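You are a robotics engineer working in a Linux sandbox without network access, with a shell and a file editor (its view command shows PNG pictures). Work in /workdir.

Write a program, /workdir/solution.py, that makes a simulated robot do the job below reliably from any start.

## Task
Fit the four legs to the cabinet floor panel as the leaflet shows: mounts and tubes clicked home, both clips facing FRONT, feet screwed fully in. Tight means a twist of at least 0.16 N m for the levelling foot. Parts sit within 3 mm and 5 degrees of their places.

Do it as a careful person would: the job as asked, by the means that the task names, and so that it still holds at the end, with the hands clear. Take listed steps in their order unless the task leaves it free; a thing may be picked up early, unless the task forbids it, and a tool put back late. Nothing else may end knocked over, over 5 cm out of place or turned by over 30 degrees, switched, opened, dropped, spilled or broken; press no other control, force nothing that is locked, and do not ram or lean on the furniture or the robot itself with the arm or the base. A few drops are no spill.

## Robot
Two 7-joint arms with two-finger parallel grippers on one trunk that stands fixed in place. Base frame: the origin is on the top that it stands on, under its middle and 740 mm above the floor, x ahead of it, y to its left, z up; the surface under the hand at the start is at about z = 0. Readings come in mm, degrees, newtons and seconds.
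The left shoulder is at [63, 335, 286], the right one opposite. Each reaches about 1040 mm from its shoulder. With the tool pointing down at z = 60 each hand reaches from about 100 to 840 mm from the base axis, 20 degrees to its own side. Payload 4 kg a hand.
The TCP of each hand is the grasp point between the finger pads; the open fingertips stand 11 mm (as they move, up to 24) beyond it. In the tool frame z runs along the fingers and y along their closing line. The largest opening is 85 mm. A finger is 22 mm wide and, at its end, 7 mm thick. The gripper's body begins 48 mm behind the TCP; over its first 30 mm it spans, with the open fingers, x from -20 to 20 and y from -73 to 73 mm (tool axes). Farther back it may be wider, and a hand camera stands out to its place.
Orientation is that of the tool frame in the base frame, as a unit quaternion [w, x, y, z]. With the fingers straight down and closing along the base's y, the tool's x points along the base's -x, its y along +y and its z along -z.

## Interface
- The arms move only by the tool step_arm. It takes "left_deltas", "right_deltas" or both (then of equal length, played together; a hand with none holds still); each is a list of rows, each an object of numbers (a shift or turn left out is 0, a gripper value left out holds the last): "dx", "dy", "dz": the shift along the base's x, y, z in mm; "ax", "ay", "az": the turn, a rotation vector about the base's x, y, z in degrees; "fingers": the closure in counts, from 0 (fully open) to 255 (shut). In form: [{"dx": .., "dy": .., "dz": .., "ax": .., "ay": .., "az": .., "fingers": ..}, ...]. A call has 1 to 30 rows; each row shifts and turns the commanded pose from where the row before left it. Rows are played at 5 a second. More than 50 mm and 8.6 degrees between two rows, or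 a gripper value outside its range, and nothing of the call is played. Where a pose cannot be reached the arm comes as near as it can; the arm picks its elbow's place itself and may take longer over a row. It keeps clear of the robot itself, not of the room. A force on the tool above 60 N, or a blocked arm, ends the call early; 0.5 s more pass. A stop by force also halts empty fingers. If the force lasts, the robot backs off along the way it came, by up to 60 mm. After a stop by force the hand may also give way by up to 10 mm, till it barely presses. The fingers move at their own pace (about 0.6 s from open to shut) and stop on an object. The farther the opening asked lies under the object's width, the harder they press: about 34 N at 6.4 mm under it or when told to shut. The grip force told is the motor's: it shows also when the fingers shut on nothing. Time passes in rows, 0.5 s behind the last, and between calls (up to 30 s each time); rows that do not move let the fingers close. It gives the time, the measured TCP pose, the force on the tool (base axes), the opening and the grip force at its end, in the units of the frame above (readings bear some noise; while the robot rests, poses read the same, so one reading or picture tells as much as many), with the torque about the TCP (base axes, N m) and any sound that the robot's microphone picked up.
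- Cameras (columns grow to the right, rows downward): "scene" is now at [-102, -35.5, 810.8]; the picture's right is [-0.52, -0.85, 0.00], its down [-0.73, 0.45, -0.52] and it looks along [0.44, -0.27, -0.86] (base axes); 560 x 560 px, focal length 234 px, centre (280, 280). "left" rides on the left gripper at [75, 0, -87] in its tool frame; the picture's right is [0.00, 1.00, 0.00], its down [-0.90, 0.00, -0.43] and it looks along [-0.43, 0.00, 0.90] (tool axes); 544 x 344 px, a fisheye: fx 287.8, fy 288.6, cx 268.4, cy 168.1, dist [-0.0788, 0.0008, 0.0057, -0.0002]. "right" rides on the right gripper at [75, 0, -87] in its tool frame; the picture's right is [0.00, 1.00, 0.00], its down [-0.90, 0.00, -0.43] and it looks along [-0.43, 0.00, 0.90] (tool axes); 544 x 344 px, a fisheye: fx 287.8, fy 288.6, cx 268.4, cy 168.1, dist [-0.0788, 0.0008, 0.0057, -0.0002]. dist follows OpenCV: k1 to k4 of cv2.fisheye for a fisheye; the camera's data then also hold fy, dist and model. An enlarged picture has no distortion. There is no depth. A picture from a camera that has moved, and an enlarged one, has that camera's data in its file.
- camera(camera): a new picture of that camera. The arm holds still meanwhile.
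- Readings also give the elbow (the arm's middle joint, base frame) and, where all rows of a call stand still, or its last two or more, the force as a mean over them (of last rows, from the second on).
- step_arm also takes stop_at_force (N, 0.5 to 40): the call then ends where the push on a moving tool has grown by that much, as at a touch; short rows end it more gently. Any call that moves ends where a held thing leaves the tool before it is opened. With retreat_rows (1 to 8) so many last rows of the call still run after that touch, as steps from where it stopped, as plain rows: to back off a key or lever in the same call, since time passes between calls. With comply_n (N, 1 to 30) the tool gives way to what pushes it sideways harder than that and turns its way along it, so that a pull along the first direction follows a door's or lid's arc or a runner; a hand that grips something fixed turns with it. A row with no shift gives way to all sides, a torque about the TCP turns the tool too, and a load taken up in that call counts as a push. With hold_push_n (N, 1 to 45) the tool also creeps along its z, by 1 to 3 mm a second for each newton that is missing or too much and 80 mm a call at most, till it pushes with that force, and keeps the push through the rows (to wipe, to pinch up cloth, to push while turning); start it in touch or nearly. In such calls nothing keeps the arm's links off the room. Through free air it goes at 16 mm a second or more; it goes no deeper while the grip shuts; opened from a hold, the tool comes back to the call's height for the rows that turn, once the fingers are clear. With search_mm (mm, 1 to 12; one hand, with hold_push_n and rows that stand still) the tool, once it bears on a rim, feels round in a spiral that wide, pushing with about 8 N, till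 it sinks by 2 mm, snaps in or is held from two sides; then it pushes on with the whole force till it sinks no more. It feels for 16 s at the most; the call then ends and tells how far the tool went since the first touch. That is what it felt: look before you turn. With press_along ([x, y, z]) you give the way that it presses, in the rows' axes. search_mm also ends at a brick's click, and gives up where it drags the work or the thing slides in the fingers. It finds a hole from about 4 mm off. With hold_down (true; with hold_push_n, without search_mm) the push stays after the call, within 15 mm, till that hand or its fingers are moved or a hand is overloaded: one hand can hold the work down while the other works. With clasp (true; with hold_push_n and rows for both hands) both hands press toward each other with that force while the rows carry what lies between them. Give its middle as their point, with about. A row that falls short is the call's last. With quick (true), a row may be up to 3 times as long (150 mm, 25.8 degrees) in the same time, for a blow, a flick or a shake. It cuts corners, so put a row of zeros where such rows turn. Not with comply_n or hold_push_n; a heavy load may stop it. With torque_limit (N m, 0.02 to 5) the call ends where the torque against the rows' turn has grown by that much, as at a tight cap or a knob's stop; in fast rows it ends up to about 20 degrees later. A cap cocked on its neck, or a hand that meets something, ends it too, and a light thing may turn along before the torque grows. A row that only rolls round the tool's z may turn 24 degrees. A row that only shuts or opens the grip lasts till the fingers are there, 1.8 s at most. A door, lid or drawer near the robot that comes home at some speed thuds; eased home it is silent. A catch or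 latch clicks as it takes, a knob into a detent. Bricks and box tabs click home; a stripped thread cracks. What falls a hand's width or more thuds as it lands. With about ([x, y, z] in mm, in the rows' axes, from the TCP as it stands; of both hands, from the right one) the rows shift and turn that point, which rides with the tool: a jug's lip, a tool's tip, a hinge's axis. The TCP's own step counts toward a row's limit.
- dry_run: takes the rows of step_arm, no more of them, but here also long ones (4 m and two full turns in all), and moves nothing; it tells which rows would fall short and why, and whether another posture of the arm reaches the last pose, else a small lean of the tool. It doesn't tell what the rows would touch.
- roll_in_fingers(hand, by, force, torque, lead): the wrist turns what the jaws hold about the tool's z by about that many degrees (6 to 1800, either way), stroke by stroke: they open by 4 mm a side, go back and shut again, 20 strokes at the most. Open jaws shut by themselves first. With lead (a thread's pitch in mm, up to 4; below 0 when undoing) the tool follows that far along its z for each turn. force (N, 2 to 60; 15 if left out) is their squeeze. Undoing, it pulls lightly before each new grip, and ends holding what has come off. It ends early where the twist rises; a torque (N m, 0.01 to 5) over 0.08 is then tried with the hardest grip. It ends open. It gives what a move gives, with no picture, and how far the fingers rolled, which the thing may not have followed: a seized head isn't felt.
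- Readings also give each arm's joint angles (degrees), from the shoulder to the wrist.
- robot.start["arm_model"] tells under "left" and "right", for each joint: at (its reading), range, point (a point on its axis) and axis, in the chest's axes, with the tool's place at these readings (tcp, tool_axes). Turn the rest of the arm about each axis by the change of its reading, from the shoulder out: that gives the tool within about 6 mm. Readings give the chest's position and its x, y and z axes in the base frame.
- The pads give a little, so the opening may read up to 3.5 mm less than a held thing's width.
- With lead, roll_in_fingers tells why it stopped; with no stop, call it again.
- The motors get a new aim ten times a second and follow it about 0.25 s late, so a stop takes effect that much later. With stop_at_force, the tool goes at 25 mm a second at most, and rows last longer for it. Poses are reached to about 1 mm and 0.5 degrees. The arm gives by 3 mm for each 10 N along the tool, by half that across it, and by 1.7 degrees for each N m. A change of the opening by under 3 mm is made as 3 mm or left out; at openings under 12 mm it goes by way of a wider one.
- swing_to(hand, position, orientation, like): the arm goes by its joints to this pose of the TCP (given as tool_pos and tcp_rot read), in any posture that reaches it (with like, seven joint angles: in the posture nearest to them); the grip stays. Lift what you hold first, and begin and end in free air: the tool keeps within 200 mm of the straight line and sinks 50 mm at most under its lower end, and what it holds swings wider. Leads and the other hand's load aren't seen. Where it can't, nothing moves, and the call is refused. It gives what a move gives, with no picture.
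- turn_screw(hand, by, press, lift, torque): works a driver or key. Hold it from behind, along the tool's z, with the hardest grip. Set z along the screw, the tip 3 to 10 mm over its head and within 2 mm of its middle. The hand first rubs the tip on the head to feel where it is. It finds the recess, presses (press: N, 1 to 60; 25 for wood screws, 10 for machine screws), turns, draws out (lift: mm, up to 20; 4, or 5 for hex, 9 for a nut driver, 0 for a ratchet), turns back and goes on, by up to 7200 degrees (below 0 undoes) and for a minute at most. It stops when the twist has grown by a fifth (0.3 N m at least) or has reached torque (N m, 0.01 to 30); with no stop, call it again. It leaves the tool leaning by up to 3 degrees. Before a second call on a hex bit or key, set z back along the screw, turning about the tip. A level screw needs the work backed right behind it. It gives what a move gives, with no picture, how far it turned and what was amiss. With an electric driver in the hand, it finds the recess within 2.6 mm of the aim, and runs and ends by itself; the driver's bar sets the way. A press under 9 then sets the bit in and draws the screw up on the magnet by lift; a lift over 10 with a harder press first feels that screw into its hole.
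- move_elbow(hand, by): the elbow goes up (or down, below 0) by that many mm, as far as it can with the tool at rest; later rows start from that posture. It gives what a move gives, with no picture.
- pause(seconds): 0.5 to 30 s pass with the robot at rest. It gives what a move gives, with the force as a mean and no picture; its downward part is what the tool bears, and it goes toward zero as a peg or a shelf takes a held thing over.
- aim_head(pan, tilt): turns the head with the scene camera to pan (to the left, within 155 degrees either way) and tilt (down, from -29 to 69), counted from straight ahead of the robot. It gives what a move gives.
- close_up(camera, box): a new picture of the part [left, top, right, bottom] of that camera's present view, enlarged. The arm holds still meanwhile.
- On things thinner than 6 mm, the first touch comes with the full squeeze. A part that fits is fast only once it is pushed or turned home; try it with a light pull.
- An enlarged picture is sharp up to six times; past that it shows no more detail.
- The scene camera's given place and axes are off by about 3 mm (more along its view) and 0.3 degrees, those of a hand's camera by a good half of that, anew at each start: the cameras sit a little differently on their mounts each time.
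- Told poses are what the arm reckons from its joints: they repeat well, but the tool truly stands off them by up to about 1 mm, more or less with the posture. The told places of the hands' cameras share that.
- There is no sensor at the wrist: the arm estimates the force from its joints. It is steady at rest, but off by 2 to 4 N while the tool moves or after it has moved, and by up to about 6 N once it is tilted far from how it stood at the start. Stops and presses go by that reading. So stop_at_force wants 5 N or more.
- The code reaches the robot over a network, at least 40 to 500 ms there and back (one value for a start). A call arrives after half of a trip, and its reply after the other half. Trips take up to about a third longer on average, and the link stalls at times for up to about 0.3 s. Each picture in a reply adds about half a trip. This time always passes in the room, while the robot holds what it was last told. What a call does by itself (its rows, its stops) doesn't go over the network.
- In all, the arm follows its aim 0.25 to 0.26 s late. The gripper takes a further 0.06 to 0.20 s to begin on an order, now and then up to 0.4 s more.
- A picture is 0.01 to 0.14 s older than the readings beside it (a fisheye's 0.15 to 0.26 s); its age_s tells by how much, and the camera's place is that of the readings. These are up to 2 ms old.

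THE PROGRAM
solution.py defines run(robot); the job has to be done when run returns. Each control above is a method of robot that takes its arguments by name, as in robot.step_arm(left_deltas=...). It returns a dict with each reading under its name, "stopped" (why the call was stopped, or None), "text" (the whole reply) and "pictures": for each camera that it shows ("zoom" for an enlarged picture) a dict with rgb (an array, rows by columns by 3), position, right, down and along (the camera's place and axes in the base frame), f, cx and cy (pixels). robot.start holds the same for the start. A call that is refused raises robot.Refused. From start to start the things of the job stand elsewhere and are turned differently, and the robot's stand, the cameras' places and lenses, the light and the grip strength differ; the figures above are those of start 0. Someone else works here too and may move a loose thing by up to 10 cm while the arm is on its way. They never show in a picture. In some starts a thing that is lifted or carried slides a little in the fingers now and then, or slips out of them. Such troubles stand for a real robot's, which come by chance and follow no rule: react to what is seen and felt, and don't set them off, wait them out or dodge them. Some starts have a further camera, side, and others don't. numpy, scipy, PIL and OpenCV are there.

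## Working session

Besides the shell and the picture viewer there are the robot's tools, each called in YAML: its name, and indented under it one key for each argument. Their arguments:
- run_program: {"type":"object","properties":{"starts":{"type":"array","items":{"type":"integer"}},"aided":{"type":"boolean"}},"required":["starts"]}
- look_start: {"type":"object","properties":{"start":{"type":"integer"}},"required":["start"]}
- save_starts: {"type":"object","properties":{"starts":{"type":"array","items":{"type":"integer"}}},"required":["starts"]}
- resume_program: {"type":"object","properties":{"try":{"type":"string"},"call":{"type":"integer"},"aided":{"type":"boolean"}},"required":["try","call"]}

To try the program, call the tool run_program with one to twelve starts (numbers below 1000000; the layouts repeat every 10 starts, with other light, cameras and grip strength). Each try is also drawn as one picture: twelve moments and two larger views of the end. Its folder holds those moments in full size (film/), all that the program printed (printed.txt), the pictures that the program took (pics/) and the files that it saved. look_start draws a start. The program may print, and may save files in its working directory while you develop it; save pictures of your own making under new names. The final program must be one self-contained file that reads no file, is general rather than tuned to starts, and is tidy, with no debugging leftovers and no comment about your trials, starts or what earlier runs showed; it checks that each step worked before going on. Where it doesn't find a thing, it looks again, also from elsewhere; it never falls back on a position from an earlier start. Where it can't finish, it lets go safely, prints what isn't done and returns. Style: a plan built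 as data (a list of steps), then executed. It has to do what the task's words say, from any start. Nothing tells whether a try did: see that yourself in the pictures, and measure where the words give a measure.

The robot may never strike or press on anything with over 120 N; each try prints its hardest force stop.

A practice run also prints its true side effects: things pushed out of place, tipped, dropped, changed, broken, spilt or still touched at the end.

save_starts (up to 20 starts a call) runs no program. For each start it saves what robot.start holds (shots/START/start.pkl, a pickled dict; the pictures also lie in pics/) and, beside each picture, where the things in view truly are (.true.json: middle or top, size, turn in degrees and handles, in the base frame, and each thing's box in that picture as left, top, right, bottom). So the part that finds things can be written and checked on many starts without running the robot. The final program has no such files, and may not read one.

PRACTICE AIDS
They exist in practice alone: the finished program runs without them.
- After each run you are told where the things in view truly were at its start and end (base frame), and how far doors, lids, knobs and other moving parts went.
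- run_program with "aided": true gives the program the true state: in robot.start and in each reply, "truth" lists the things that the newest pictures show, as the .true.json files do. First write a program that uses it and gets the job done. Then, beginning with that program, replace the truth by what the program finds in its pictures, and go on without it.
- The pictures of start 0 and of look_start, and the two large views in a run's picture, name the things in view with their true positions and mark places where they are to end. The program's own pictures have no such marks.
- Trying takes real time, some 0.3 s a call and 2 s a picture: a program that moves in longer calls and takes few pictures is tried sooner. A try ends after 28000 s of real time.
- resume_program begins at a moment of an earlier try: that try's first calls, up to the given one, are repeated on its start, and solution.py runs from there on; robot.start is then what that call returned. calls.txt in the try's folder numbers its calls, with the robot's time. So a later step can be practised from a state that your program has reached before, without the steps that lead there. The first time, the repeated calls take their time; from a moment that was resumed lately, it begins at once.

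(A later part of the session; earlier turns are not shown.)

run_program:
  starts: [5210,5321,5432,5543,5654,5765,5876,5987,6098,6109,6214,6327]

```text
start 5210: the program ran to its end; ended at 1732 s after 971 calls; force stops 0; side effects: none; picture: runs/064_start5210/film.png
truly, at the start (base frame, mm): toe kick clip middle [449.0, -88.0, 14.0], turned -73.0 degrees; toe kick clip middle [540.0, -42.0, 14.0], turned -130.0 degrees; leg mount middle [299.0, -49.0, 28.0], turned 25.0 degrees; leg tube middle [439.0, -572.0, 55.0], turned -91.0 degrees; levelling foot middle [570.0, -625.0, 22.0], turned -86.0 degrees; leg mount middle [266.0, 24.0, 28.0], turned 25.0 degrees; leg tube middle [359.0, -570.0, 55.0], turned -91.0 degrees; levelling foot middle [20.0, -577.0, 22.0], turned 55.0 degrees; leg mount middle [195.0, -96.0, 28.0], turned 25.0 degrees; leg tube middle [279.0, -568.0, 55.0], turned -91.0 degrees; levelling foot middle [278.0, -648.0, 30.0], turned -91.0 degrees; leg mount middle [162.0, -24.0, 28.0], turned 25.0 degrees; leg tube middle [199.0, -567.0, 55.0], turned -91.0 degrees; levelling foot middle [108.0, -489.0, 22.0], turned -23.0 degrees; drilled block middle [318.0, -609.0, 15.0], turned -91.0 degrees; leaflet middle [598.0, -336.0, 133.0], turned -89.0 degrees
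truly, at the end (base frame, mm): toe kick clip middle [242.0, -426.0, 62.0], turned -90.0 degrees; toe kick clip middle [242.0, -237.0, 62.0], turned -89.0 degrees; leg mount middle [407.0, -236.0, 28.0], turned -90.0 degrees; leg tube middle [407.0, -426.0, 73.0], turned -91.0 degrees; levelling foot middle [407.0, -426.0, 119.0], turned -72.0 degrees; leg mount middle [407.0, -426.0, 28.0], turned -90.0 degrees; leg tube middle [407.0, -236.0, 73.0], turned -1.0 degrees; levelling foot middle [247.0, -426.0, 119.0], turned 127.0 degrees; leg mount middle [247.0, -426.0, 28.0], turned 90.0 degrees; leg tube middle [247.0, -426.0, 73.0], turned -92.0 degrees; levelling foot middle [407.0, -236.0, 119.0], turned -18.0 degrees; leg mount middle [247.0, -236.0, 28.0], turned 90.0 degrees; leg tube middle [247.0, -236.0, 73.0], turned -2.0 degrees; levelling foot middle [247.0, -236.0, 119.0], turned 80.0 degrees; leaflet middle [603.0, 553.0, 133.0], turned -90.0 degrees; drilled block middle [318.0, -609.0, 15.0], turned -91.0 degrees
All four legs are fitted.

start 5321: the program ran to its end; ended at 1744 s after 976 calls; force stops 0; side effects: none; picture: runs/064_start5321/film.png
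truly, at the start (base frame, mm): toe kick clip middle [443.0, 50.0, 14.0], turned -88.0 degrees; toe kick clip middle [567.0, 95.0, 14.0], turned -99.0 degrees; leg mount middle [338.0, 97.0, 28.0], turned 32.0 degrees; leg tube middle [479.0, -389.0, 55.0], turned -85.0 degrees; levelling foot middle [568.0, -456.0, 22.0], turned 107.0 degrees; leg mount middle [296.0, 165.0, 28.0], turned 32.0 degrees; leg tube middle [399.0, -397.0, 55.0], turned -85.0 degrees; levelling foot middle [407.0, -476.0, 30.0], turned -85.0 degrees; leg mount middle [241.0, 37.0, 28.0], turned 32.0 degrees; leg tube middle [320.0, -404.0, 55.0], turned -85.0 degrees; levelling foot middle [327.0, -484.0, 30.0], turned -85.0 degrees; leg mount middle [199.0, 106.0, 28.0], turned 32.0 degrees; leg tube middle [240.0, -412.0, 55.0], turned -85.0 degrees; levelling foot middle [124.0, -470.0, 22.0], turned 44.0 degrees; drilled block middle [363.0, -440.0, 15.0], turned -85.0 degrees; drilled board middle [268.0, 101.0, 10.0], turned -58.0 degrees
truly, at the end (base frame, mm): toe kick clip middle [292.0, -84.0, 62.0], turned -90.0 degrees; toe kick clip middle [292.0, -274.0, 62.0], turned -89.0 degrees; leg mount middle [297.0, -274.0, 28.0], turned 90.0 degrees; leg tube middle [457.0, -274.0, 73.0], turned -92.0 degrees; levelling foot middle [457.0, -274.0, 119.0], turned 123.0 degrees; leg mount middle [297.0, -84.0, 28.0], turned -90.0 degrees; leg tube middle [457.0, -84.0, 73.0], turned -92.0 degrees; levelling foot middle [457.0, -84.0, 119.0], turned -26.0 degrees; leg mount middle [457.0, -84.0, 28.0], turned -90.0 degrees; leg tube middle [297.0, -84.0, 73.0], turned -2.0 degrees; levelling foot middle [297.0, -84.0, 119.0], turned -11.0 degrees; leg mount middle [457.0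, -274.0, 28.0], turned -90.0 degrees; leg tube middle [297.0, -274.0, 73.0], turned -1.0 degrees; levelling foot middle [297.0, -274.0, 119.0], turned 118.0 degrees; beaded slat middle [245.0, 388.0, 15.0], turned -89.0 degrees; beaded slat middle [315.0, 386.0, 15.0], turned -91.0 degrees
All four legs are fitted.

start 5432: the program ran to its end; ended at 1855 s after 988 calls; force stops 0; side effects: none; picture: runs/064_start5432/film.png
truly, at the start (base frame, mm): toe kick clip middle [474.0, 140.0, 14.0], turned -79.0 degrees; toe kick clip middle [538.0, 238.0, 14.0], turned -77.0 degrees; leg mount middle [376.0, 174.0, 28.0], turned -2.0 degrees; leg tube middle [456.0, -325.0, 55.0], turned -96.0 degrees; levelling foot middle [589.0, -360.0, 22.0], turned 108.0 degrees; leg mount middle [379.0, 254.0, 28.0], turned -2.0 degrees; leg tube middle [377.0, -316.0, 55.0], turned -96.0 degrees; levelling foot middle [368.0, -396.0, 30.0], turned -96.0 degrees; leg mount middle [262.0, 178.0, 28.0], turned -2.0 degrees; leg tube middle [297.0, -308.0, 55.0], turned -96.0 degrees; levelling foot middle [289.0, -387.0, 30.0], turned -96.0 degrees; leg mount middle [265.0, 258.0, 28.0], turned -2.0 degrees; leg tube middle [218.0, -300.0, 55.0], turned -96.0 degrees; levelling foot middle [209.0, -379.0, 30.0], turned -96.0 degrees; leaflet middle [642.0, -33.0, 133.0], turned -91.0 degrees; cabinet floor panel middle [370.0, -80.0, 10.0], turned -90.0 degrees
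truly, at the end (base frame, mm): toe kick clip middle [291.0, -174.0, 62.0], turned -90.0 degrees; toe kick clip middle [292.0, 16.0, 62.0], turned -90.0 degrees; leg mount middle [296.0, -174.0, 28.0], turned -90.0 degrees; leg tube middle [456.0, -175.0, 73.0], turned -92.0 degrees; levelling foot middle [297.0, 16.0, 118.0], turned 166.0 degrees; leg mount middle [297.0, 16.0, 28.0], turned -91.0 degrees; leg tube middle [297.0, 16.0, 73.0], turned -2.0 degrees; levelling foot middle [296.0, -174.0, 119.0], turned -52.0 degrees; leg mount middle [457.0, 16.0, 28.0], turned -90.0 degrees; leg tube middle [457.0, 16.0, 73.0], turned -92.0 degrees; levelling foot middle [456.0, -175.0, 118.0], turned -83.0 degrees; leg mount middle [456.0, -175.0, 28.0], turned -90.0 degrees; leg tube middle [296.0, -174.0, 73.0], turned -92.0 degrees; levelling foot middle [457.0, 16.0, 118.0], turned -53.0 degrees; beaded slat middle [245.0, 488.0, 15.0], turned -89.0 degrees; beaded slat middle [315.0, 486.0, 15.0], turned -91.0 degrees
All four legs are fitted.

start 5543: the program ran to its end; ended at 2076 s after 1008 calls; force stops 0; side effects: none; picture: runs/064_start5543/film.png
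truly, at the start (base frame, mm): toe kick clip middle [368.0, 25.0, 14.0], turned -92.0 degrees; toe kick clip middle [479.0, 79.0, 14.0], turned -83.0 degrees; leg mount middle [260.0, 24.0, 28.0], turned 14.0 degrees; leg tube middle [439.0, -442.0, 55.0], turned -88.0 degrees; levelling foot middle [118.0, -430.0, 22.0], turned 83.0 degrees; leg mount middle [240.0, 102.0, 28.0], turned 14.0 degrees; leg tube middle [359.0, -445.0, 55.0], turned -88.0 degrees; levelling foot middle [571.0, -541.0, 22.0], turned 175.0 degrees; leg mount middle [149.0, -4.0, 28.0], turned 14.0 degrees; leg tube middle [279.0, -448.0, 55.0], turned -88.0 degrees; levelling foot middle [99.0, -525.0, 22.0], turned 123.0 degrees; leg mount middle [129.0, 73.0, 28.0], turned 14.0 degrees; leg tube middle [199.0, -450.0, 55.0], turned -88.0 degrees; levelling foot middle [425.0, -565.0, 22.0], turned -26.0 degrees; leaflet middle [604.0, -230.0, 133.0], turned -90.0 degrees; cabinet floor panel middle [320.0, -230.0, 10.0], turned -90.0 degrees
truly, at the end (base frame, mm): toe kick clip middle [241.0, -325.0, 62.0], turned -90.0 degrees; toe kick clip middle [242.0, -135.0, 62.0], turned -90.0 degrees; leg mount middle [246.0, -325.0, 28.0], turned -90.0 degrees; leg tube middle [406.0, -135.0, 73.0], turned -92.0 degrees; levelling foot middle [246.0, -325.0, 119.0], turned 143.0 degrees; leg mount middle [406.0, -325.0, 28.0], turned -90.0 degrees; leg tube middle [406.0, -325.0, 73.0], turned -92.0 degrees; levelling foot middle [406.0, -325.0, 119.0], turned -156.0 degrees; leg mount middle [406.0, -135.0, 28.0], turned -91.0 degrees; leg tube middle [247.0, -135.0, 73.0], turned -2.0 degrees; levelling foot middle [247.0, -135.0, 119.0], turned -119.0 degrees; leg mount middle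 [247.0, -135.0, 28.0], turned 90.0 degrees; leg tube middle [246.0, -325.0, 73.0], turned -2.0 degrees; levelling foot middle [406.0, -135.0, 119.0], turned 31.0 degrees; beaded slat middle [265.0, 336.0, 15.0], turned -91.0 degrees; beaded slat middle [335.0, 338.0, 15.0], turned -89.0 degrees
slide the front right clip on: the clip did not go home
slide the front right clip on: the clip did not go home
All four legs are fitted.

start 5654: the program ran to its end; ended at 2055 s after 979 calls; force stops 0; side effects: none; picture: runs/064_start5654/film.png
truly, at the start (base frame, mm): toe kick clip middle [382.0, -143.0, 14.0], turned -96.0 degrees; toe kick clip middle [482.0, -86.0, 14.0], turned -99.0 degrees; leg mount middle [288.0, -128.0, 28.0], turned 4.0 degrees; leg tube middle [409.0, -622.0, 55.0], turned -93.0 degrees; levelling foot middle [404.0, -701.0, 30.0], turned -93.0 degrees; leg mount middle [282.0, -49.0, 28.0], turned 4.0 degrees; leg tube middle [329.0, -617.0, 55.0], turned -93.0 degrees; levelling foot middle [-1.0, -607.0, 22.0], turned 75.0 degrees; leg mount middle [174.0, -136.0, 28.0], turned 4.0 degrees; leg tube middle [249.0, -613.0, 55.0], turned -93.0 degrees; levelling foot middle [91.0, -638.0, 22.0], turned -178.0 degrees; leg mount middle [168.0, -57.0, 28.0], turned 4.0 degrees; leg tube middle [169.0, -608.0, 55.0], turned -93.0 degrees; levelling foot middle [18.0, -439.0, 22.0], turned -1.0 degrees; drilled block middle [287.0, -655.0, 15.0], turned -93.0 degrees; bench driver middle [837.0, -70.0, 299.0], turned 0.0 degrees
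truly, at the end (base frame, mm): toe kick clip middle [192.0, -285.0, 62.0], turned -89.0 degrees; toe kick clip middle [192.0, -476.0, 62.0], turned -90.0 degrees; leg mount middle [196.0, -285.0, 28.0], turned 90.0 degrees; leg tube middle [357.0, -475.0, 73.0], turned -91.0 degrees; levelling foot middle [357.0, -285.0, 119.0], turned -34.0 degrees; leg mount middle [357.0, -475.0, 28.0], turned -90.0 degrees; leg tube middle [196.0, -285.0, 73.0], turned 89.0 degrees; levelling foot middle [197.0, -475.0, 119.0], turned 134.0 degrees; leg mount middle [197.0, -475.0, 28.0], turned -90.0 degrees; leg tube middle [357.0, -285.0, 73.0], turned -2.0 degrees; levelling foot middle [357.0, -475.0, 119.0], turned -119.0 degrees; leg mount middle [357.0, -285.0, 28.0], turned -90.0 degrees; leg tube middle [197.0, -475.0, 73.0], turned -2.0 degrees; levelling foot middle [196.0, -285.0, 119.0], turned 135.0 degrees; leaflet middle [554.0, 503.0, 133.0], turned -90.0 degrees; drilled block middle [287.0, -655.0, 15.0], turned -93.0 degrees
truly, parts that move: palm sander switch turns from 0 (shut) to 50 (open) degrees: -0 at the start, -0 to -0 on the way, -0 at the end
slide the front right clip on: the clip did not go home
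slide the front right clip on: the clip did not go home
All four legs are fitted.

start 5765: the program ran to its end; ended at 2004 s after 1054 calls; force stops 0; side effects: none; picture: runs/064_start5765/film.png
truly, at the start (base frame, mm): toe kick clip middle [456.0, 72.0, 14.0], turned -113.0 degrees; toe kick clip middle [383.0, 143.0, 14.0], turned -86.0 degrees; leg mount middle [229.0, 88.0, 28.0], turned 1.0 degrees; leg tube middle [454.0, -359.0, 55.0], turned -91.0 degrees; levelling foot middle [575.0, -414.0, 22.0], turned 121.0 degrees; leg mount middle [228.0, 168.0, 28.0], turned 1.0 degrees; leg tube middle [374.0, -358.0, 55.0], turned -91.0 degrees; levelling foot middle [373.0, -480.0, 22.0], turned -106.0 degrees; leg mount middle [115.0, 87.0, 28.0], turned 1.0 degrees; leg tube middle [294.0, -356.0, 55.0], turned -91.0 degrees; levelling foot middle [138.0, -186.0, 22.0], turned 87.0 degrees; leg mount middle [114.0, 167.0, 28.0], turned 1.0 degrees; leg tube middle [214.0, -355.0, 55.0], turned -91.0 degrees; levelling foot middle [74.0, -455.0, 22.0], turned 129.0 degrees; leaflet middle [604.0, -130.0, 133.0], turned -90.0 degrees; charger plug middle [805.0, -510.0, 235.0], turned 90.0 degrees
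truly, at the end (base frame, mm): toe kick clip middle [242.0, -35.0, 62.0], turned -89.0 degrees; toe kick clip middle [242.0, -225.0, 62.0], turned -90.0 degrees; leg mount middle [406.0, -35.0, 28.0], turned -90.0 degrees; leg tube middle [407.0, -225.0, 73.0], turned -92.0 degrees; levelling foot middle [246.0, -35.0, 119.0], turned 179.0 degrees; leg mount middle [246.0, -35.0, 28.0], turned -90.0 degrees; leg tube middle [406.0, -35.0, 73.0], turned -92.0 degrees; levelling foot middle [407.0, -225.0, 119.0], turned -58.0 degrees; leg mount middle [407.0, -225.0, 28.0], turned 90.0 degrees; leg tube middle [246.0, -225.0, 73.0], turned -92.0 degrees; levelling foot middle [246.0, -225.0, 119.0], turned 87.0 degrees; leg mount middle [246.0, -225.0, 28.0], turned 90.0 degrees; leg tube middle [246.0, -35.0, 73.0], turned -92.0 degrees; levelling foot middle [406.0, -35.0, 119.0], turned -37.0 degrees; beaded slat middle [265.0, 436.0, 15.0], turned -91.0 degrees; beaded slat middle [335.0, 438.0, 15.0], turned -89.0 degrees
click the front left tube home: the tube slipped out of the fingers
click the front left tube home: the tube could not be gripped for fitting as it lay
slide the front left clip on: the clip did not go home
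slide the front right clip on: the fingers missed the clip
All four legs are fitted.

start 5876: the program ran to its end; ended at 1895 s after 972 calls; force stops 0; side effects: none; picture: runs/064_start5876/film.png
truly, at the start (base frame, mm): toe kick clip middle [469.0, 60.0, 14.0], turned -80.0 degrees; toe kick clip middle [498.0, 155.0, 14.0], turned -118.0 degrees; leg mount middle [357.0, 103.0, 28.0], turned 19.0 degrees; leg tube middle [495.0, -390.0, 55.0], turned -88.0 degrees; levelling foot middle [548.0, -471.0, 22.0], turned 100.0 degrees; leg mount middle [331.0, 178.0, 28.0], turned 19.0 degrees; leg tube middle [415.0, -393.0, 55.0], turned -88.0 degrees; levelling foot middle [418.0, -473.0, 30.0], turned -88.0 degrees; leg mount middle [249.0, 65.0, 28.0], turned 19.0 degrees; leg tube middle [335.0, -396.0, 55.0], turned -88.0 degrees; levelling foot middle [338.0, -476.0, 30.0], turned -88.0 degrees; leg mount middle [223.0, 141.0, 28.0], turned 19.0 degrees; leg tube middle [255.0, -399.0, 55.0], turned -88.0 degrees; levelling foot middle [77.0, -453.0, 22.0], turned 134.0 degrees; drilled block middle [377.0, -435.0, 15.0], turned -88.0 degrees; cabinet floor panel middle [370.0, -180.0, 10.0], turned -90.0 degrees
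truly, at the end (base frame, mm): toe kick clip middle [292.0, -84.0, 62.0], turned -89.0 degrees; toe kick clip middle [291.0, -274.0, 62.0], turned -90.0 degrees; leg mount middle [296.0, -274.0, 28.0], turned -90.0 degrees; leg tube middle [456.0, -274.0, 73.0], turned -92.0 degrees; levelling foot middle [456.0, -274.0, 119.0], turned 128.0 degrees; leg mount middle [456.0, -84.0, 28.0], turned -90.0 degrees; leg tube middle [456.0, -84.0, 73.0], turned -92.0 degrees; levelling foot middle [456.0, -84.0, 119.0], turned -33.0 degrees; leg mount middle [456.0, -274.0, 28.0], turned -90.0 degrees; leg tube middle [297.0, -84.0, 73.0], turned -1.0 degrees; levelling foot middle [297.0, -84.0, 119.0], turned -14.0 degrees; leg mount middle [297.0, -84.0, 28.0], turned -90.0 degrees; leg tube middle [296.0, -274.0, 73.0], turned -2.0 degrees; levelling foot middle [296.0, -274.0, 119.0], turned -122.0 degrees; beaded slat middle [245.0, 388.0, 15.0], turned -89.0 degrees; beaded slat middle [315.0, 386.0, 15.0], turned -91.0 degrees
set the back left foot in: the foot was not where it had been seen
All four legs are fitted.

start 5987: the program ran to its end; ended at 1790 s after 969 calls; force stops 0; side effects: none; picture: runs/064_start5987/film.png
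truly, at the start (base frame, mm): toe kick clip middle [452.0, -99.0, 14.0], turned -72.0 degrees; toe kick clip middle [459.0, -4.0, 14.0], turned -116.0 degrees; leg mount middle [345.0, -85.0, 28.0], turned 2.0 degrees; leg tube middle [449.0, -555.0, 55.0], turned -93.0 degrees; levelling foot middle [557.0, -594.0, 22.0], turned -124.0 degrees; leg mount middle [342.0, -5.0, 28.0], turned 2.0 degrees; leg tube middle [369.0, -551.0, 55.0], turned -93.0 degrees; levelling foot middle [58.0, -569.0, 22.0], turned -65.0 degrees; leg mount middle [231.0, -90.0, 28.0], turned 2.0 degrees; leg tube middle [289.0, -547.0, 55.0], turned -93.0 degrees; levelling foot middle [119.0, -655.0, 22.0], turned -158.0 degrees; leg mount middle [228.0, -10.0, 28.0], turned 2.0 degrees; leg tube middle [210.0, -543.0, 55.0], turned -93.0 degrees; levelling foot middle [80.0, -463.0, 22.0], turned 180.0 degrees; drilled block middle [327.0, -589.0, 15.0], turned -93.0 degrees; leaflet middle [597.0, -315.0, 133.0], turned -89.0 degrees
truly, at the end (base frame, mm): toe kick clip middle [242.0, -235.0, 62.0], turned -89.0 degrees; toe kick clip middle [242.0, -426.0, 62.0], turned -89.0 degrees; leg mount middle [407.0, -425.0, 28.0], turned -90.0 degrees; leg tube middle [407.0, -235.0, 73.0], turned -93.0 degrees; levelling foot middle [407.0, -235.0, 119.0], turned -81.0 degrees; leg mount middle [407.0, -235.0, 28.0], turned -91.0 degrees; leg tube middle [407.0, -425.0, 73.0], turned -92.0 degrees; levelling foot middle [247.0, -235.0, 119.0], turned 54.0 degrees; leg mount middle [247.0, -235.0, 28.0], turned 90.0 degrees; leg tube middle [247.0, -425.0, 73.0], turned -92.0 degrees; levelling foot middle [407.0, -425.0, 119.0], turned -98.0 degrees; leg mount middle [247.0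, -425.0, 28.0], turned -90.0 degrees; leg tube middle [247.0, -235.0, 73.0], turned -1.0 degrees; levelling foot middle [247.0, -425.0, 119.0], turned -122.0 degrees; leaflet middle [603.0, 553.0, 133.0], turned -90.0 degrees; drilled block middle [327.0, -589.0, 15.0], turned -93.0 degrees
All four legs are fitted.

start 6098: the program ran to its end; ended at 1809 s after 980 calls; force stops 0; side effects: none; picture: runs/064_start6098/film.png
truly, at the start (base frame, mm): toe kick clip middle [433.0, 50.0, 14.0], turned -97.0 degrees; toe kick clip middle [592.0, 126.0, 14.0], turned -73.0 degrees; leg mount middle [312.0, 76.0, 28.0], turned 4.0 degrees; leg tube middle [490.0, -402.0, 55.0], turned -90.0 degrees; levelling foot middle [580.0, -506.0, 22.0], turned 127.0 degrees; leg mount middle [306.0, 155.0, 28.0], turned 4.0 degrees; leg tube middle [410.0, -401.0, 55.0], turned -90.0 degrees; levelling foot middle [410.0, -481.0, 30.0], turned -90.0 degrees; leg mount middle [198.0, 67.0, 28.0], turned 4.0 degrees; leg tube middle [330.0, -401.0, 55.0], turned -90.0 degrees; levelling foot middle [330.0, -481.0, 30.0], turned -90.0 degrees; leg mount middle [192.0, 147.0, 28.0], turned 4.0 degrees; leg tube middle [250.0, -401.0, 55.0], turned -90.0 degrees; levelling foot middle [169.0, -418.0, 22.0], turned -164.0 degrees; leaflet middle [654.0, -180.0, 133.0], turned -90.0 degrees; drilled block middle [370.0, -441.0, 15.0], turned -90.0 degrees
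truly, at the end (base frame, mm): toe kick clip middle [292.0, -84.0, 62.0], turned -89.0 degrees; toe kick clip middle [292.0, -274.0, 62.0], turned -90.0 degrees; leg mount middle [297.0, -84.0, 28.0], turned -90.0 degrees; leg tube middle [457.0, -274.0, 73.0], turned -92.0 degrees; levelling foot middle [297.0, -84.0, 119.0], turned -176.0 degrees; leg mount middle [297.0, -274.0, 28.0], turned -90.0 degrees; leg tube middle [456.0, -84.0, 73.0], turned -92.0 degrees; levelling foot middle [456.0, -84.0, 118.0], turned -33.0 degrees; leg mount middle [457.0, -274.0, 28.0], turned -90.0 degrees; leg tube middle [297.0, -84.0, 73.0], turned -1.0 degrees; levelling foot middle [457.0, -274.0, 119.0], turned -60.0 degrees; leg mount middle [456.0, -84.0, 28.0], turned -90.0 degrees; leg tube middle [297.0, -274.0, 73.0], turned -92.0 degrees; levelling foot middle [297.0, -274.0, 119.0], turned -121.0 degrees; beaded slat middle [245.0, 388.0, 15.0], turned -89.0 degrees; beaded slat middle [315.0, 386.0, 15.0], turned -91.0 degrees
slide the front right clip on: the clip was not where it had been seen
All four legs are fitted.

start 6109: the program ran to its end; ended at 1850 s after 938 calls; force stops 0; side effects: none; picture: runs/064_start6109/film.png
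truly, at the start (base frame, mm): toe kick clip middle [398.0, -269.0, 14.0], turned -96.0 degrees; toe kick clip middle [464.0, -186.0, 14.0], turned -77.0 degrees; leg mount middle [238.0, -237.0, 28.0], turned -6.0 degrees; leg tube middle [390.0, -702.0, 55.0], turned -90.0 degrees; levelling foot middle [495.0, -775.0, 22.0], turned -43.0 degrees; leg mount middle [246.0, -157.0, 28.0], turned -6.0 degrees; leg tube middle [310.0, -702.0, 55.0], turned -90.0 degrees; levelling foot middle [71.0, -468.0, 22.0], turned -124.0 degrees; leg mount middle [125.0, -225.0, 28.0], turned -6.0 degrees; leg tube middle [230.0, -702.0, 55.0], turned -90.0 degrees; levelling foot middle [-4.0, -640.0, 22.0], turned -100.0 degrees; leg mount middle [133.0, -146.0, 28.0], turned -6.0 degrees; leg tube middle [150.0, -702.0, 55.0], turned -90.0 degrees; levelling foot middle [31.0, -772.0, 22.0], turned 102.0 degrees; cup hinge middle [431.0, 38.0, 42.0], turned -93.0 degrees; beaded slat middle [355.0, 86.0, 15.0], turned -91.0 degrees
truly, at the end (base frame, mm): toe kick clip middle [191.0, -575.0, 62.0], turned -89.0 degrees; toe kick clip middle [192.0, -385.0, 62.0], turned -89.0 degrees; leg mount middle [356.0, -576.0, 28.0], turned -90.0 degrees; leg tube middle [356.0, -576.0, 73.0], turned -92.0 degrees; levelling foot middle [356.0, -576.0, 119.0], turned -29.0 degrees; leg mount middle [356.0, -386.0, 28.0], turned -90.0 degrees; leg tube middle [196.0, -576.0, 73.0], turned -92.0 degrees; levelling foot middle [197.0, -385.0, 118.0], turned -64.0 degrees; leg mount middle [197.0, -385.0, 28.0], turned -90.0 degrees; leg tube middle [356.0, -386.0, 73.0], turned -2.0 degrees; levelling foot middle [356.0, -386.0, 119.0], turned -6.0 degrees; leg mount middle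 [196.0, -576.0, 28.0], turned -90.0 degrees; leg tube middle [197.0, -385.0, 73.0], turned -2.0 degrees; levelling foot middle [196.0, -576.0, 119.0], turned 132.0 degrees; drilled block middle [270.0, -742.0, 15.0], turned -90.0 degrees; leaflet middle [554.0, 403.0, 133.0], turned -90.0 degrees
set the back left foot in: the foot was not where it had been seen
All four legs are fitted.

start 6214: the program ran to its end; ended at 1828 s after 963 calls; force stops 0; side effects: none; picture: runs/064_start6214/film.png
truly, at the start (base frame, mm): toe kick clip middle [382.0, -143.0, 14.0], turned -96.0 degrees; toe kick clip middle [482.0, -86.0, 14.0], turned -99.0 degrees; leg mount middle [288.0, -128.0, 28.0], turned 4.0 degrees; leg tube middle [409.0, -622.0, 55.0], turned -93.0 degrees; levelling foot middle [404.0, -701.0, 30.0], turned -93.0 degrees; leg mount middle [282.0, -49.0, 28.0], turned 4.0 degrees; leg tube middle [329.0, -617.0, 55.0], turned -93.0 degrees; levelling foot middle [-1.0, -607.0, 22.0], turned 75.0 degrees; leg mount middle [174.0, -136.0, 28.0], turned 4.0 degrees; leg tube middle [249.0, -613.0, 55.0], turned -93.0 degrees; levelling foot middle [91.0, -638.0, 22.0], turned -178.0 degrees; leg mount middle [168.0, -57.0, 28.0], turned 4.0 degrees; leg tube middle [169.0, -608.0, 55.0], turned -93.0 degrees; levelling foot middle [18.0, -439.0, 22.0], turned -1.0 degrees; drilled block middle [287.0, -655.0, 15.0], turned -93.0 degrees; cup hinge middle [431.0, 138.0, 42.0], turned -93.0 degrees
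truly, at the end (base frame, mm): toe kick clip middle [191.0, -286.0, 62.0], turned -90.0 degrees; toe kick clip middle [192.0, -475.0, 62.0], turned -89.0 degrees; leg mount middle [197.0, -286.0, 28.0], turned 90.0 degrees; leg tube middle [197.0, -286.0, 73.0], turned 88.0 degrees; levelling foot middle [357.0, -475.0, 119.0], turned -64.0 degrees; leg mount middle [357.0, -475.0, 28.0], turned -90.0 degrees; leg tube middle [357.0, -285.0, 73.0], turned -92.0 degrees; levelling foot middle [197.0, -476.0, 119.0], turned 119.0 degrees; leg mount middle [197.0, -476.0, 28.0], turned -90.0 degrees; leg tube middle [357.0, -475.0, 73.0], turned -92.0 degrees; levelling foot middle [357.0, -285.0, 119.0], turned -71.0 degrees; leg mount middle [357.0, -285.0, 28.0], turned -90.0 degrees; leg tube middle [197.0, -476.0, 73.0], turned -2.0 degrees; levelling foot middle [197.0, -286.0, 118.0], turned 128.0 degrees; leaflet middle [554.0, 503.0, 133.0], turned -90.0 degrees; drilled block middle [287.0, -655.0, 15.0], turned -93.0 degrees
set the front left foot in: the foot was not where it had been seen
All four legs are fitted.

start 6327: the program ran to its end; ended at 1888 s after 983 calls; force stops 0; side effects: none; picture: runs/064_start6327/film.png
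truly, at the start (base frame, mm): toe kick clip middle [452.0, -99.0, 14.0], turned -72.0 degrees; toe kick clip middle [459.0, -4.0, 14.0], turned -116.0 degrees; leg mount middle [345.0, -85.0, 28.0], turned 2.0 degrees; leg tube middle [449.0, -555.0, 55.0], turned -93.0 degrees; levelling foot middle [556.0, -594.0, 22.0], turned -124.0 degrees; leg mount middle [342.0, -5.0, 28.0], turned 2.0 degrees; leg tube middle [369.0, -551.0, 55.0], turned -93.0 degrees; levelling foot middle [58.0, -569.0, 22.0], turned -65.0 degrees; leg mount middle [231.0, -90.0, 28.0], turned 2.0 degrees; leg tube middle [289.0, -547.0, 55.0], turned -93.0 degrees; levelling foot middle [119.0, -655.0, 22.0], turned -158.0 degrees; leg mount middle [228.0, -10.0, 28.0], turned 2.0 degrees; leg tube middle [209.0, -543.0, 55.0], turned -93.0 degrees; levelling foot middle [79.0, -463.0, 22.0], turned 180.0 degrees; leaflet middle [597.0, -315.0, 133.0], turned -89.0 degrees; drilled block middle [327.0, -589.0, 15.0], turned -93.0 degrees
truly, at the end (base frame, mm): toe kick clip middle [242.0, -236.0, 62.0], turned -90.0 degrees; toe kick clip middle [241.0, -426.0, 62.0], turned -89.0 degrees; leg mount middle [406.0, -236.0, 28.0], turned -90.0 degrees; leg tube middle [406.0, -426.0, 73.0], turned -91.0 degrees; levelling foot middle [406.0, -426.0, 119.0], turned -110.0 degrees; leg mount middle [246.0, -426.0, 28.0], turned -90.0 degrees; leg tube middle [246.0, -236.0, 73.0], turned 87.0 degrees; levelling foot middle [246.0, -426.0, 119.0], turned -5.0 degrees; leg mount middle [246.0, -236.0, 28.0], turned 89.0 degrees; leg tube middle [406.0, -236.0, 73.0], turned -91.0 degrees; levelling foot middle [406.0, -236.0, 119.0], turned -68.0 degrees; leg mount middle [406.0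, -426.0, 28.0], turned -90.0 degrees; leg tube middle [246.0, -426.0, 73.0], turned -92.0 degrees; levelling foot middle [246.0, -236.0, 118.0], turned -77.0 degrees; leaflet middle [604.0, 553.0, 133.0], turned -90.0 degrees; drilled block middle [327.0, -589.0, 15.0], turned -93.0 degrees
All four legs are fitted.
```

```bash
cd /workdir; ls runs/064_start5765 | head; sed -n '400,403p' runs/064_start5765/calls.txt | cut -c1-260; grep -c -i "heard\|pop\|thud" runs/064_start*/calls.txt; for d in runs/064_start*; do echo -n "${d:14}: "; grep -c "hold_push_n.*comply_n\|comply_n" $d/calls.txt; done; md5sum solution.py
```

```text
calls.txt
film
film.png
pics
printed.txt
solution.py
400 804.7 s step_arm
401 805.5 s step_arm
402 806.7 s step_arm
403 808.9 s step_arm
runs/064_start5210/calls.txt:0
runs/064_start5321/calls.txt:0
runs/064_start5432/calls.txt:0
runs/064_start5543/calls.txt:0
runs/064_start5654/calls.txt:0
runs/064_start5765/calls.txt:0
runs/064_start5876/calls.txt:0
runs/064_start5987/calls.txt:0
runs/064_start6098/calls.txt:0
runs/064_start6109/calls.txt:0
runs/064_start6214/calls.txt:0
runs/064_start6327/calls.txt:0
5210: 0
5321: 0
5432: 0
5543: 0
5654: 0
5765: 0
5876: 0
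5987: 0
6098: 0
6109: 0
6214: 0
6327: 0
e473f5e80e2a3fe1d5641c83ba0471c7  solution.py
```

View /workdir/runs/064_start5765/film.png

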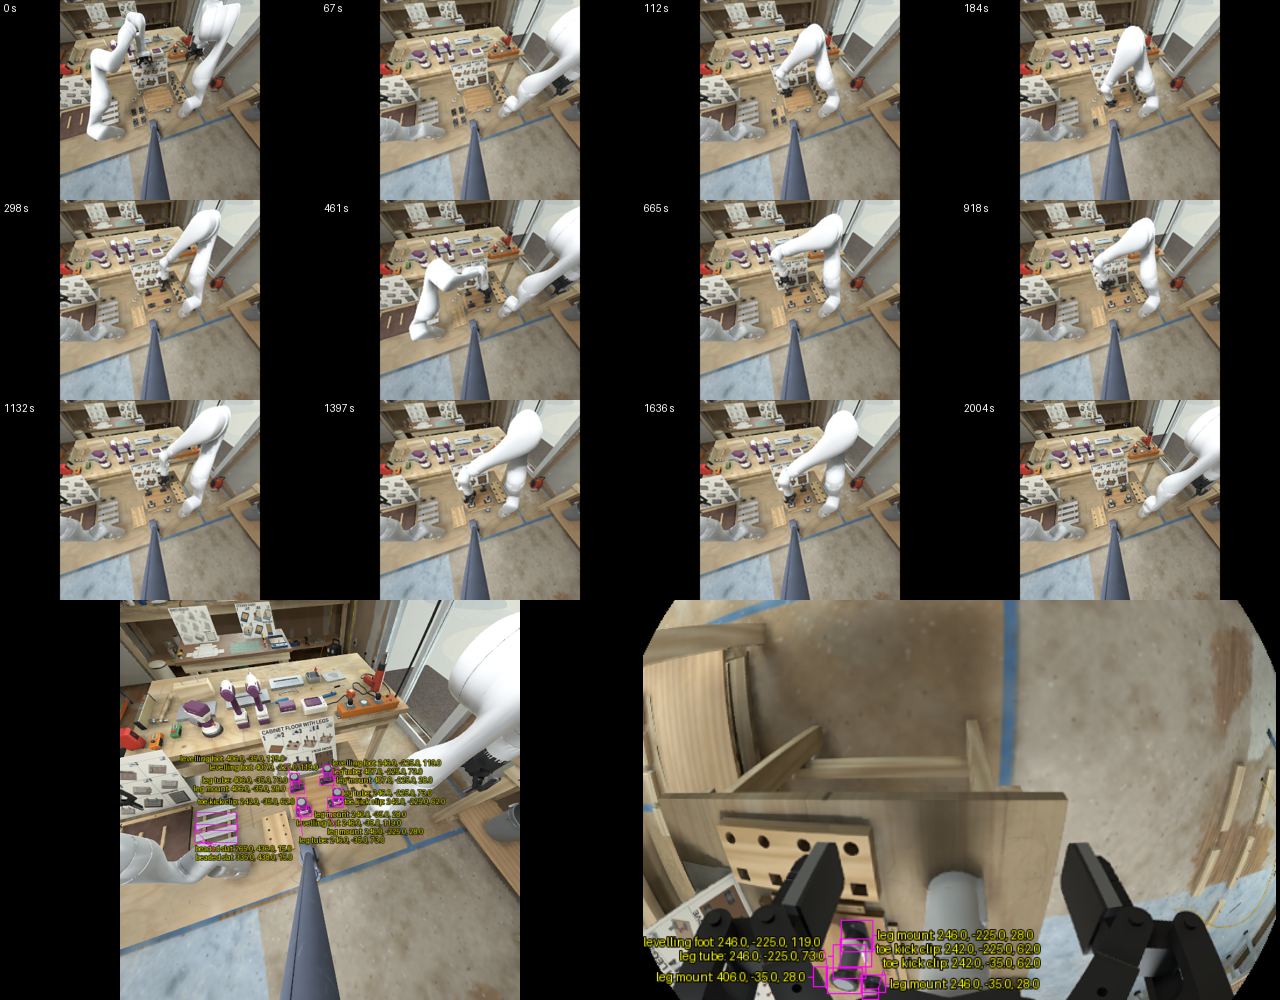

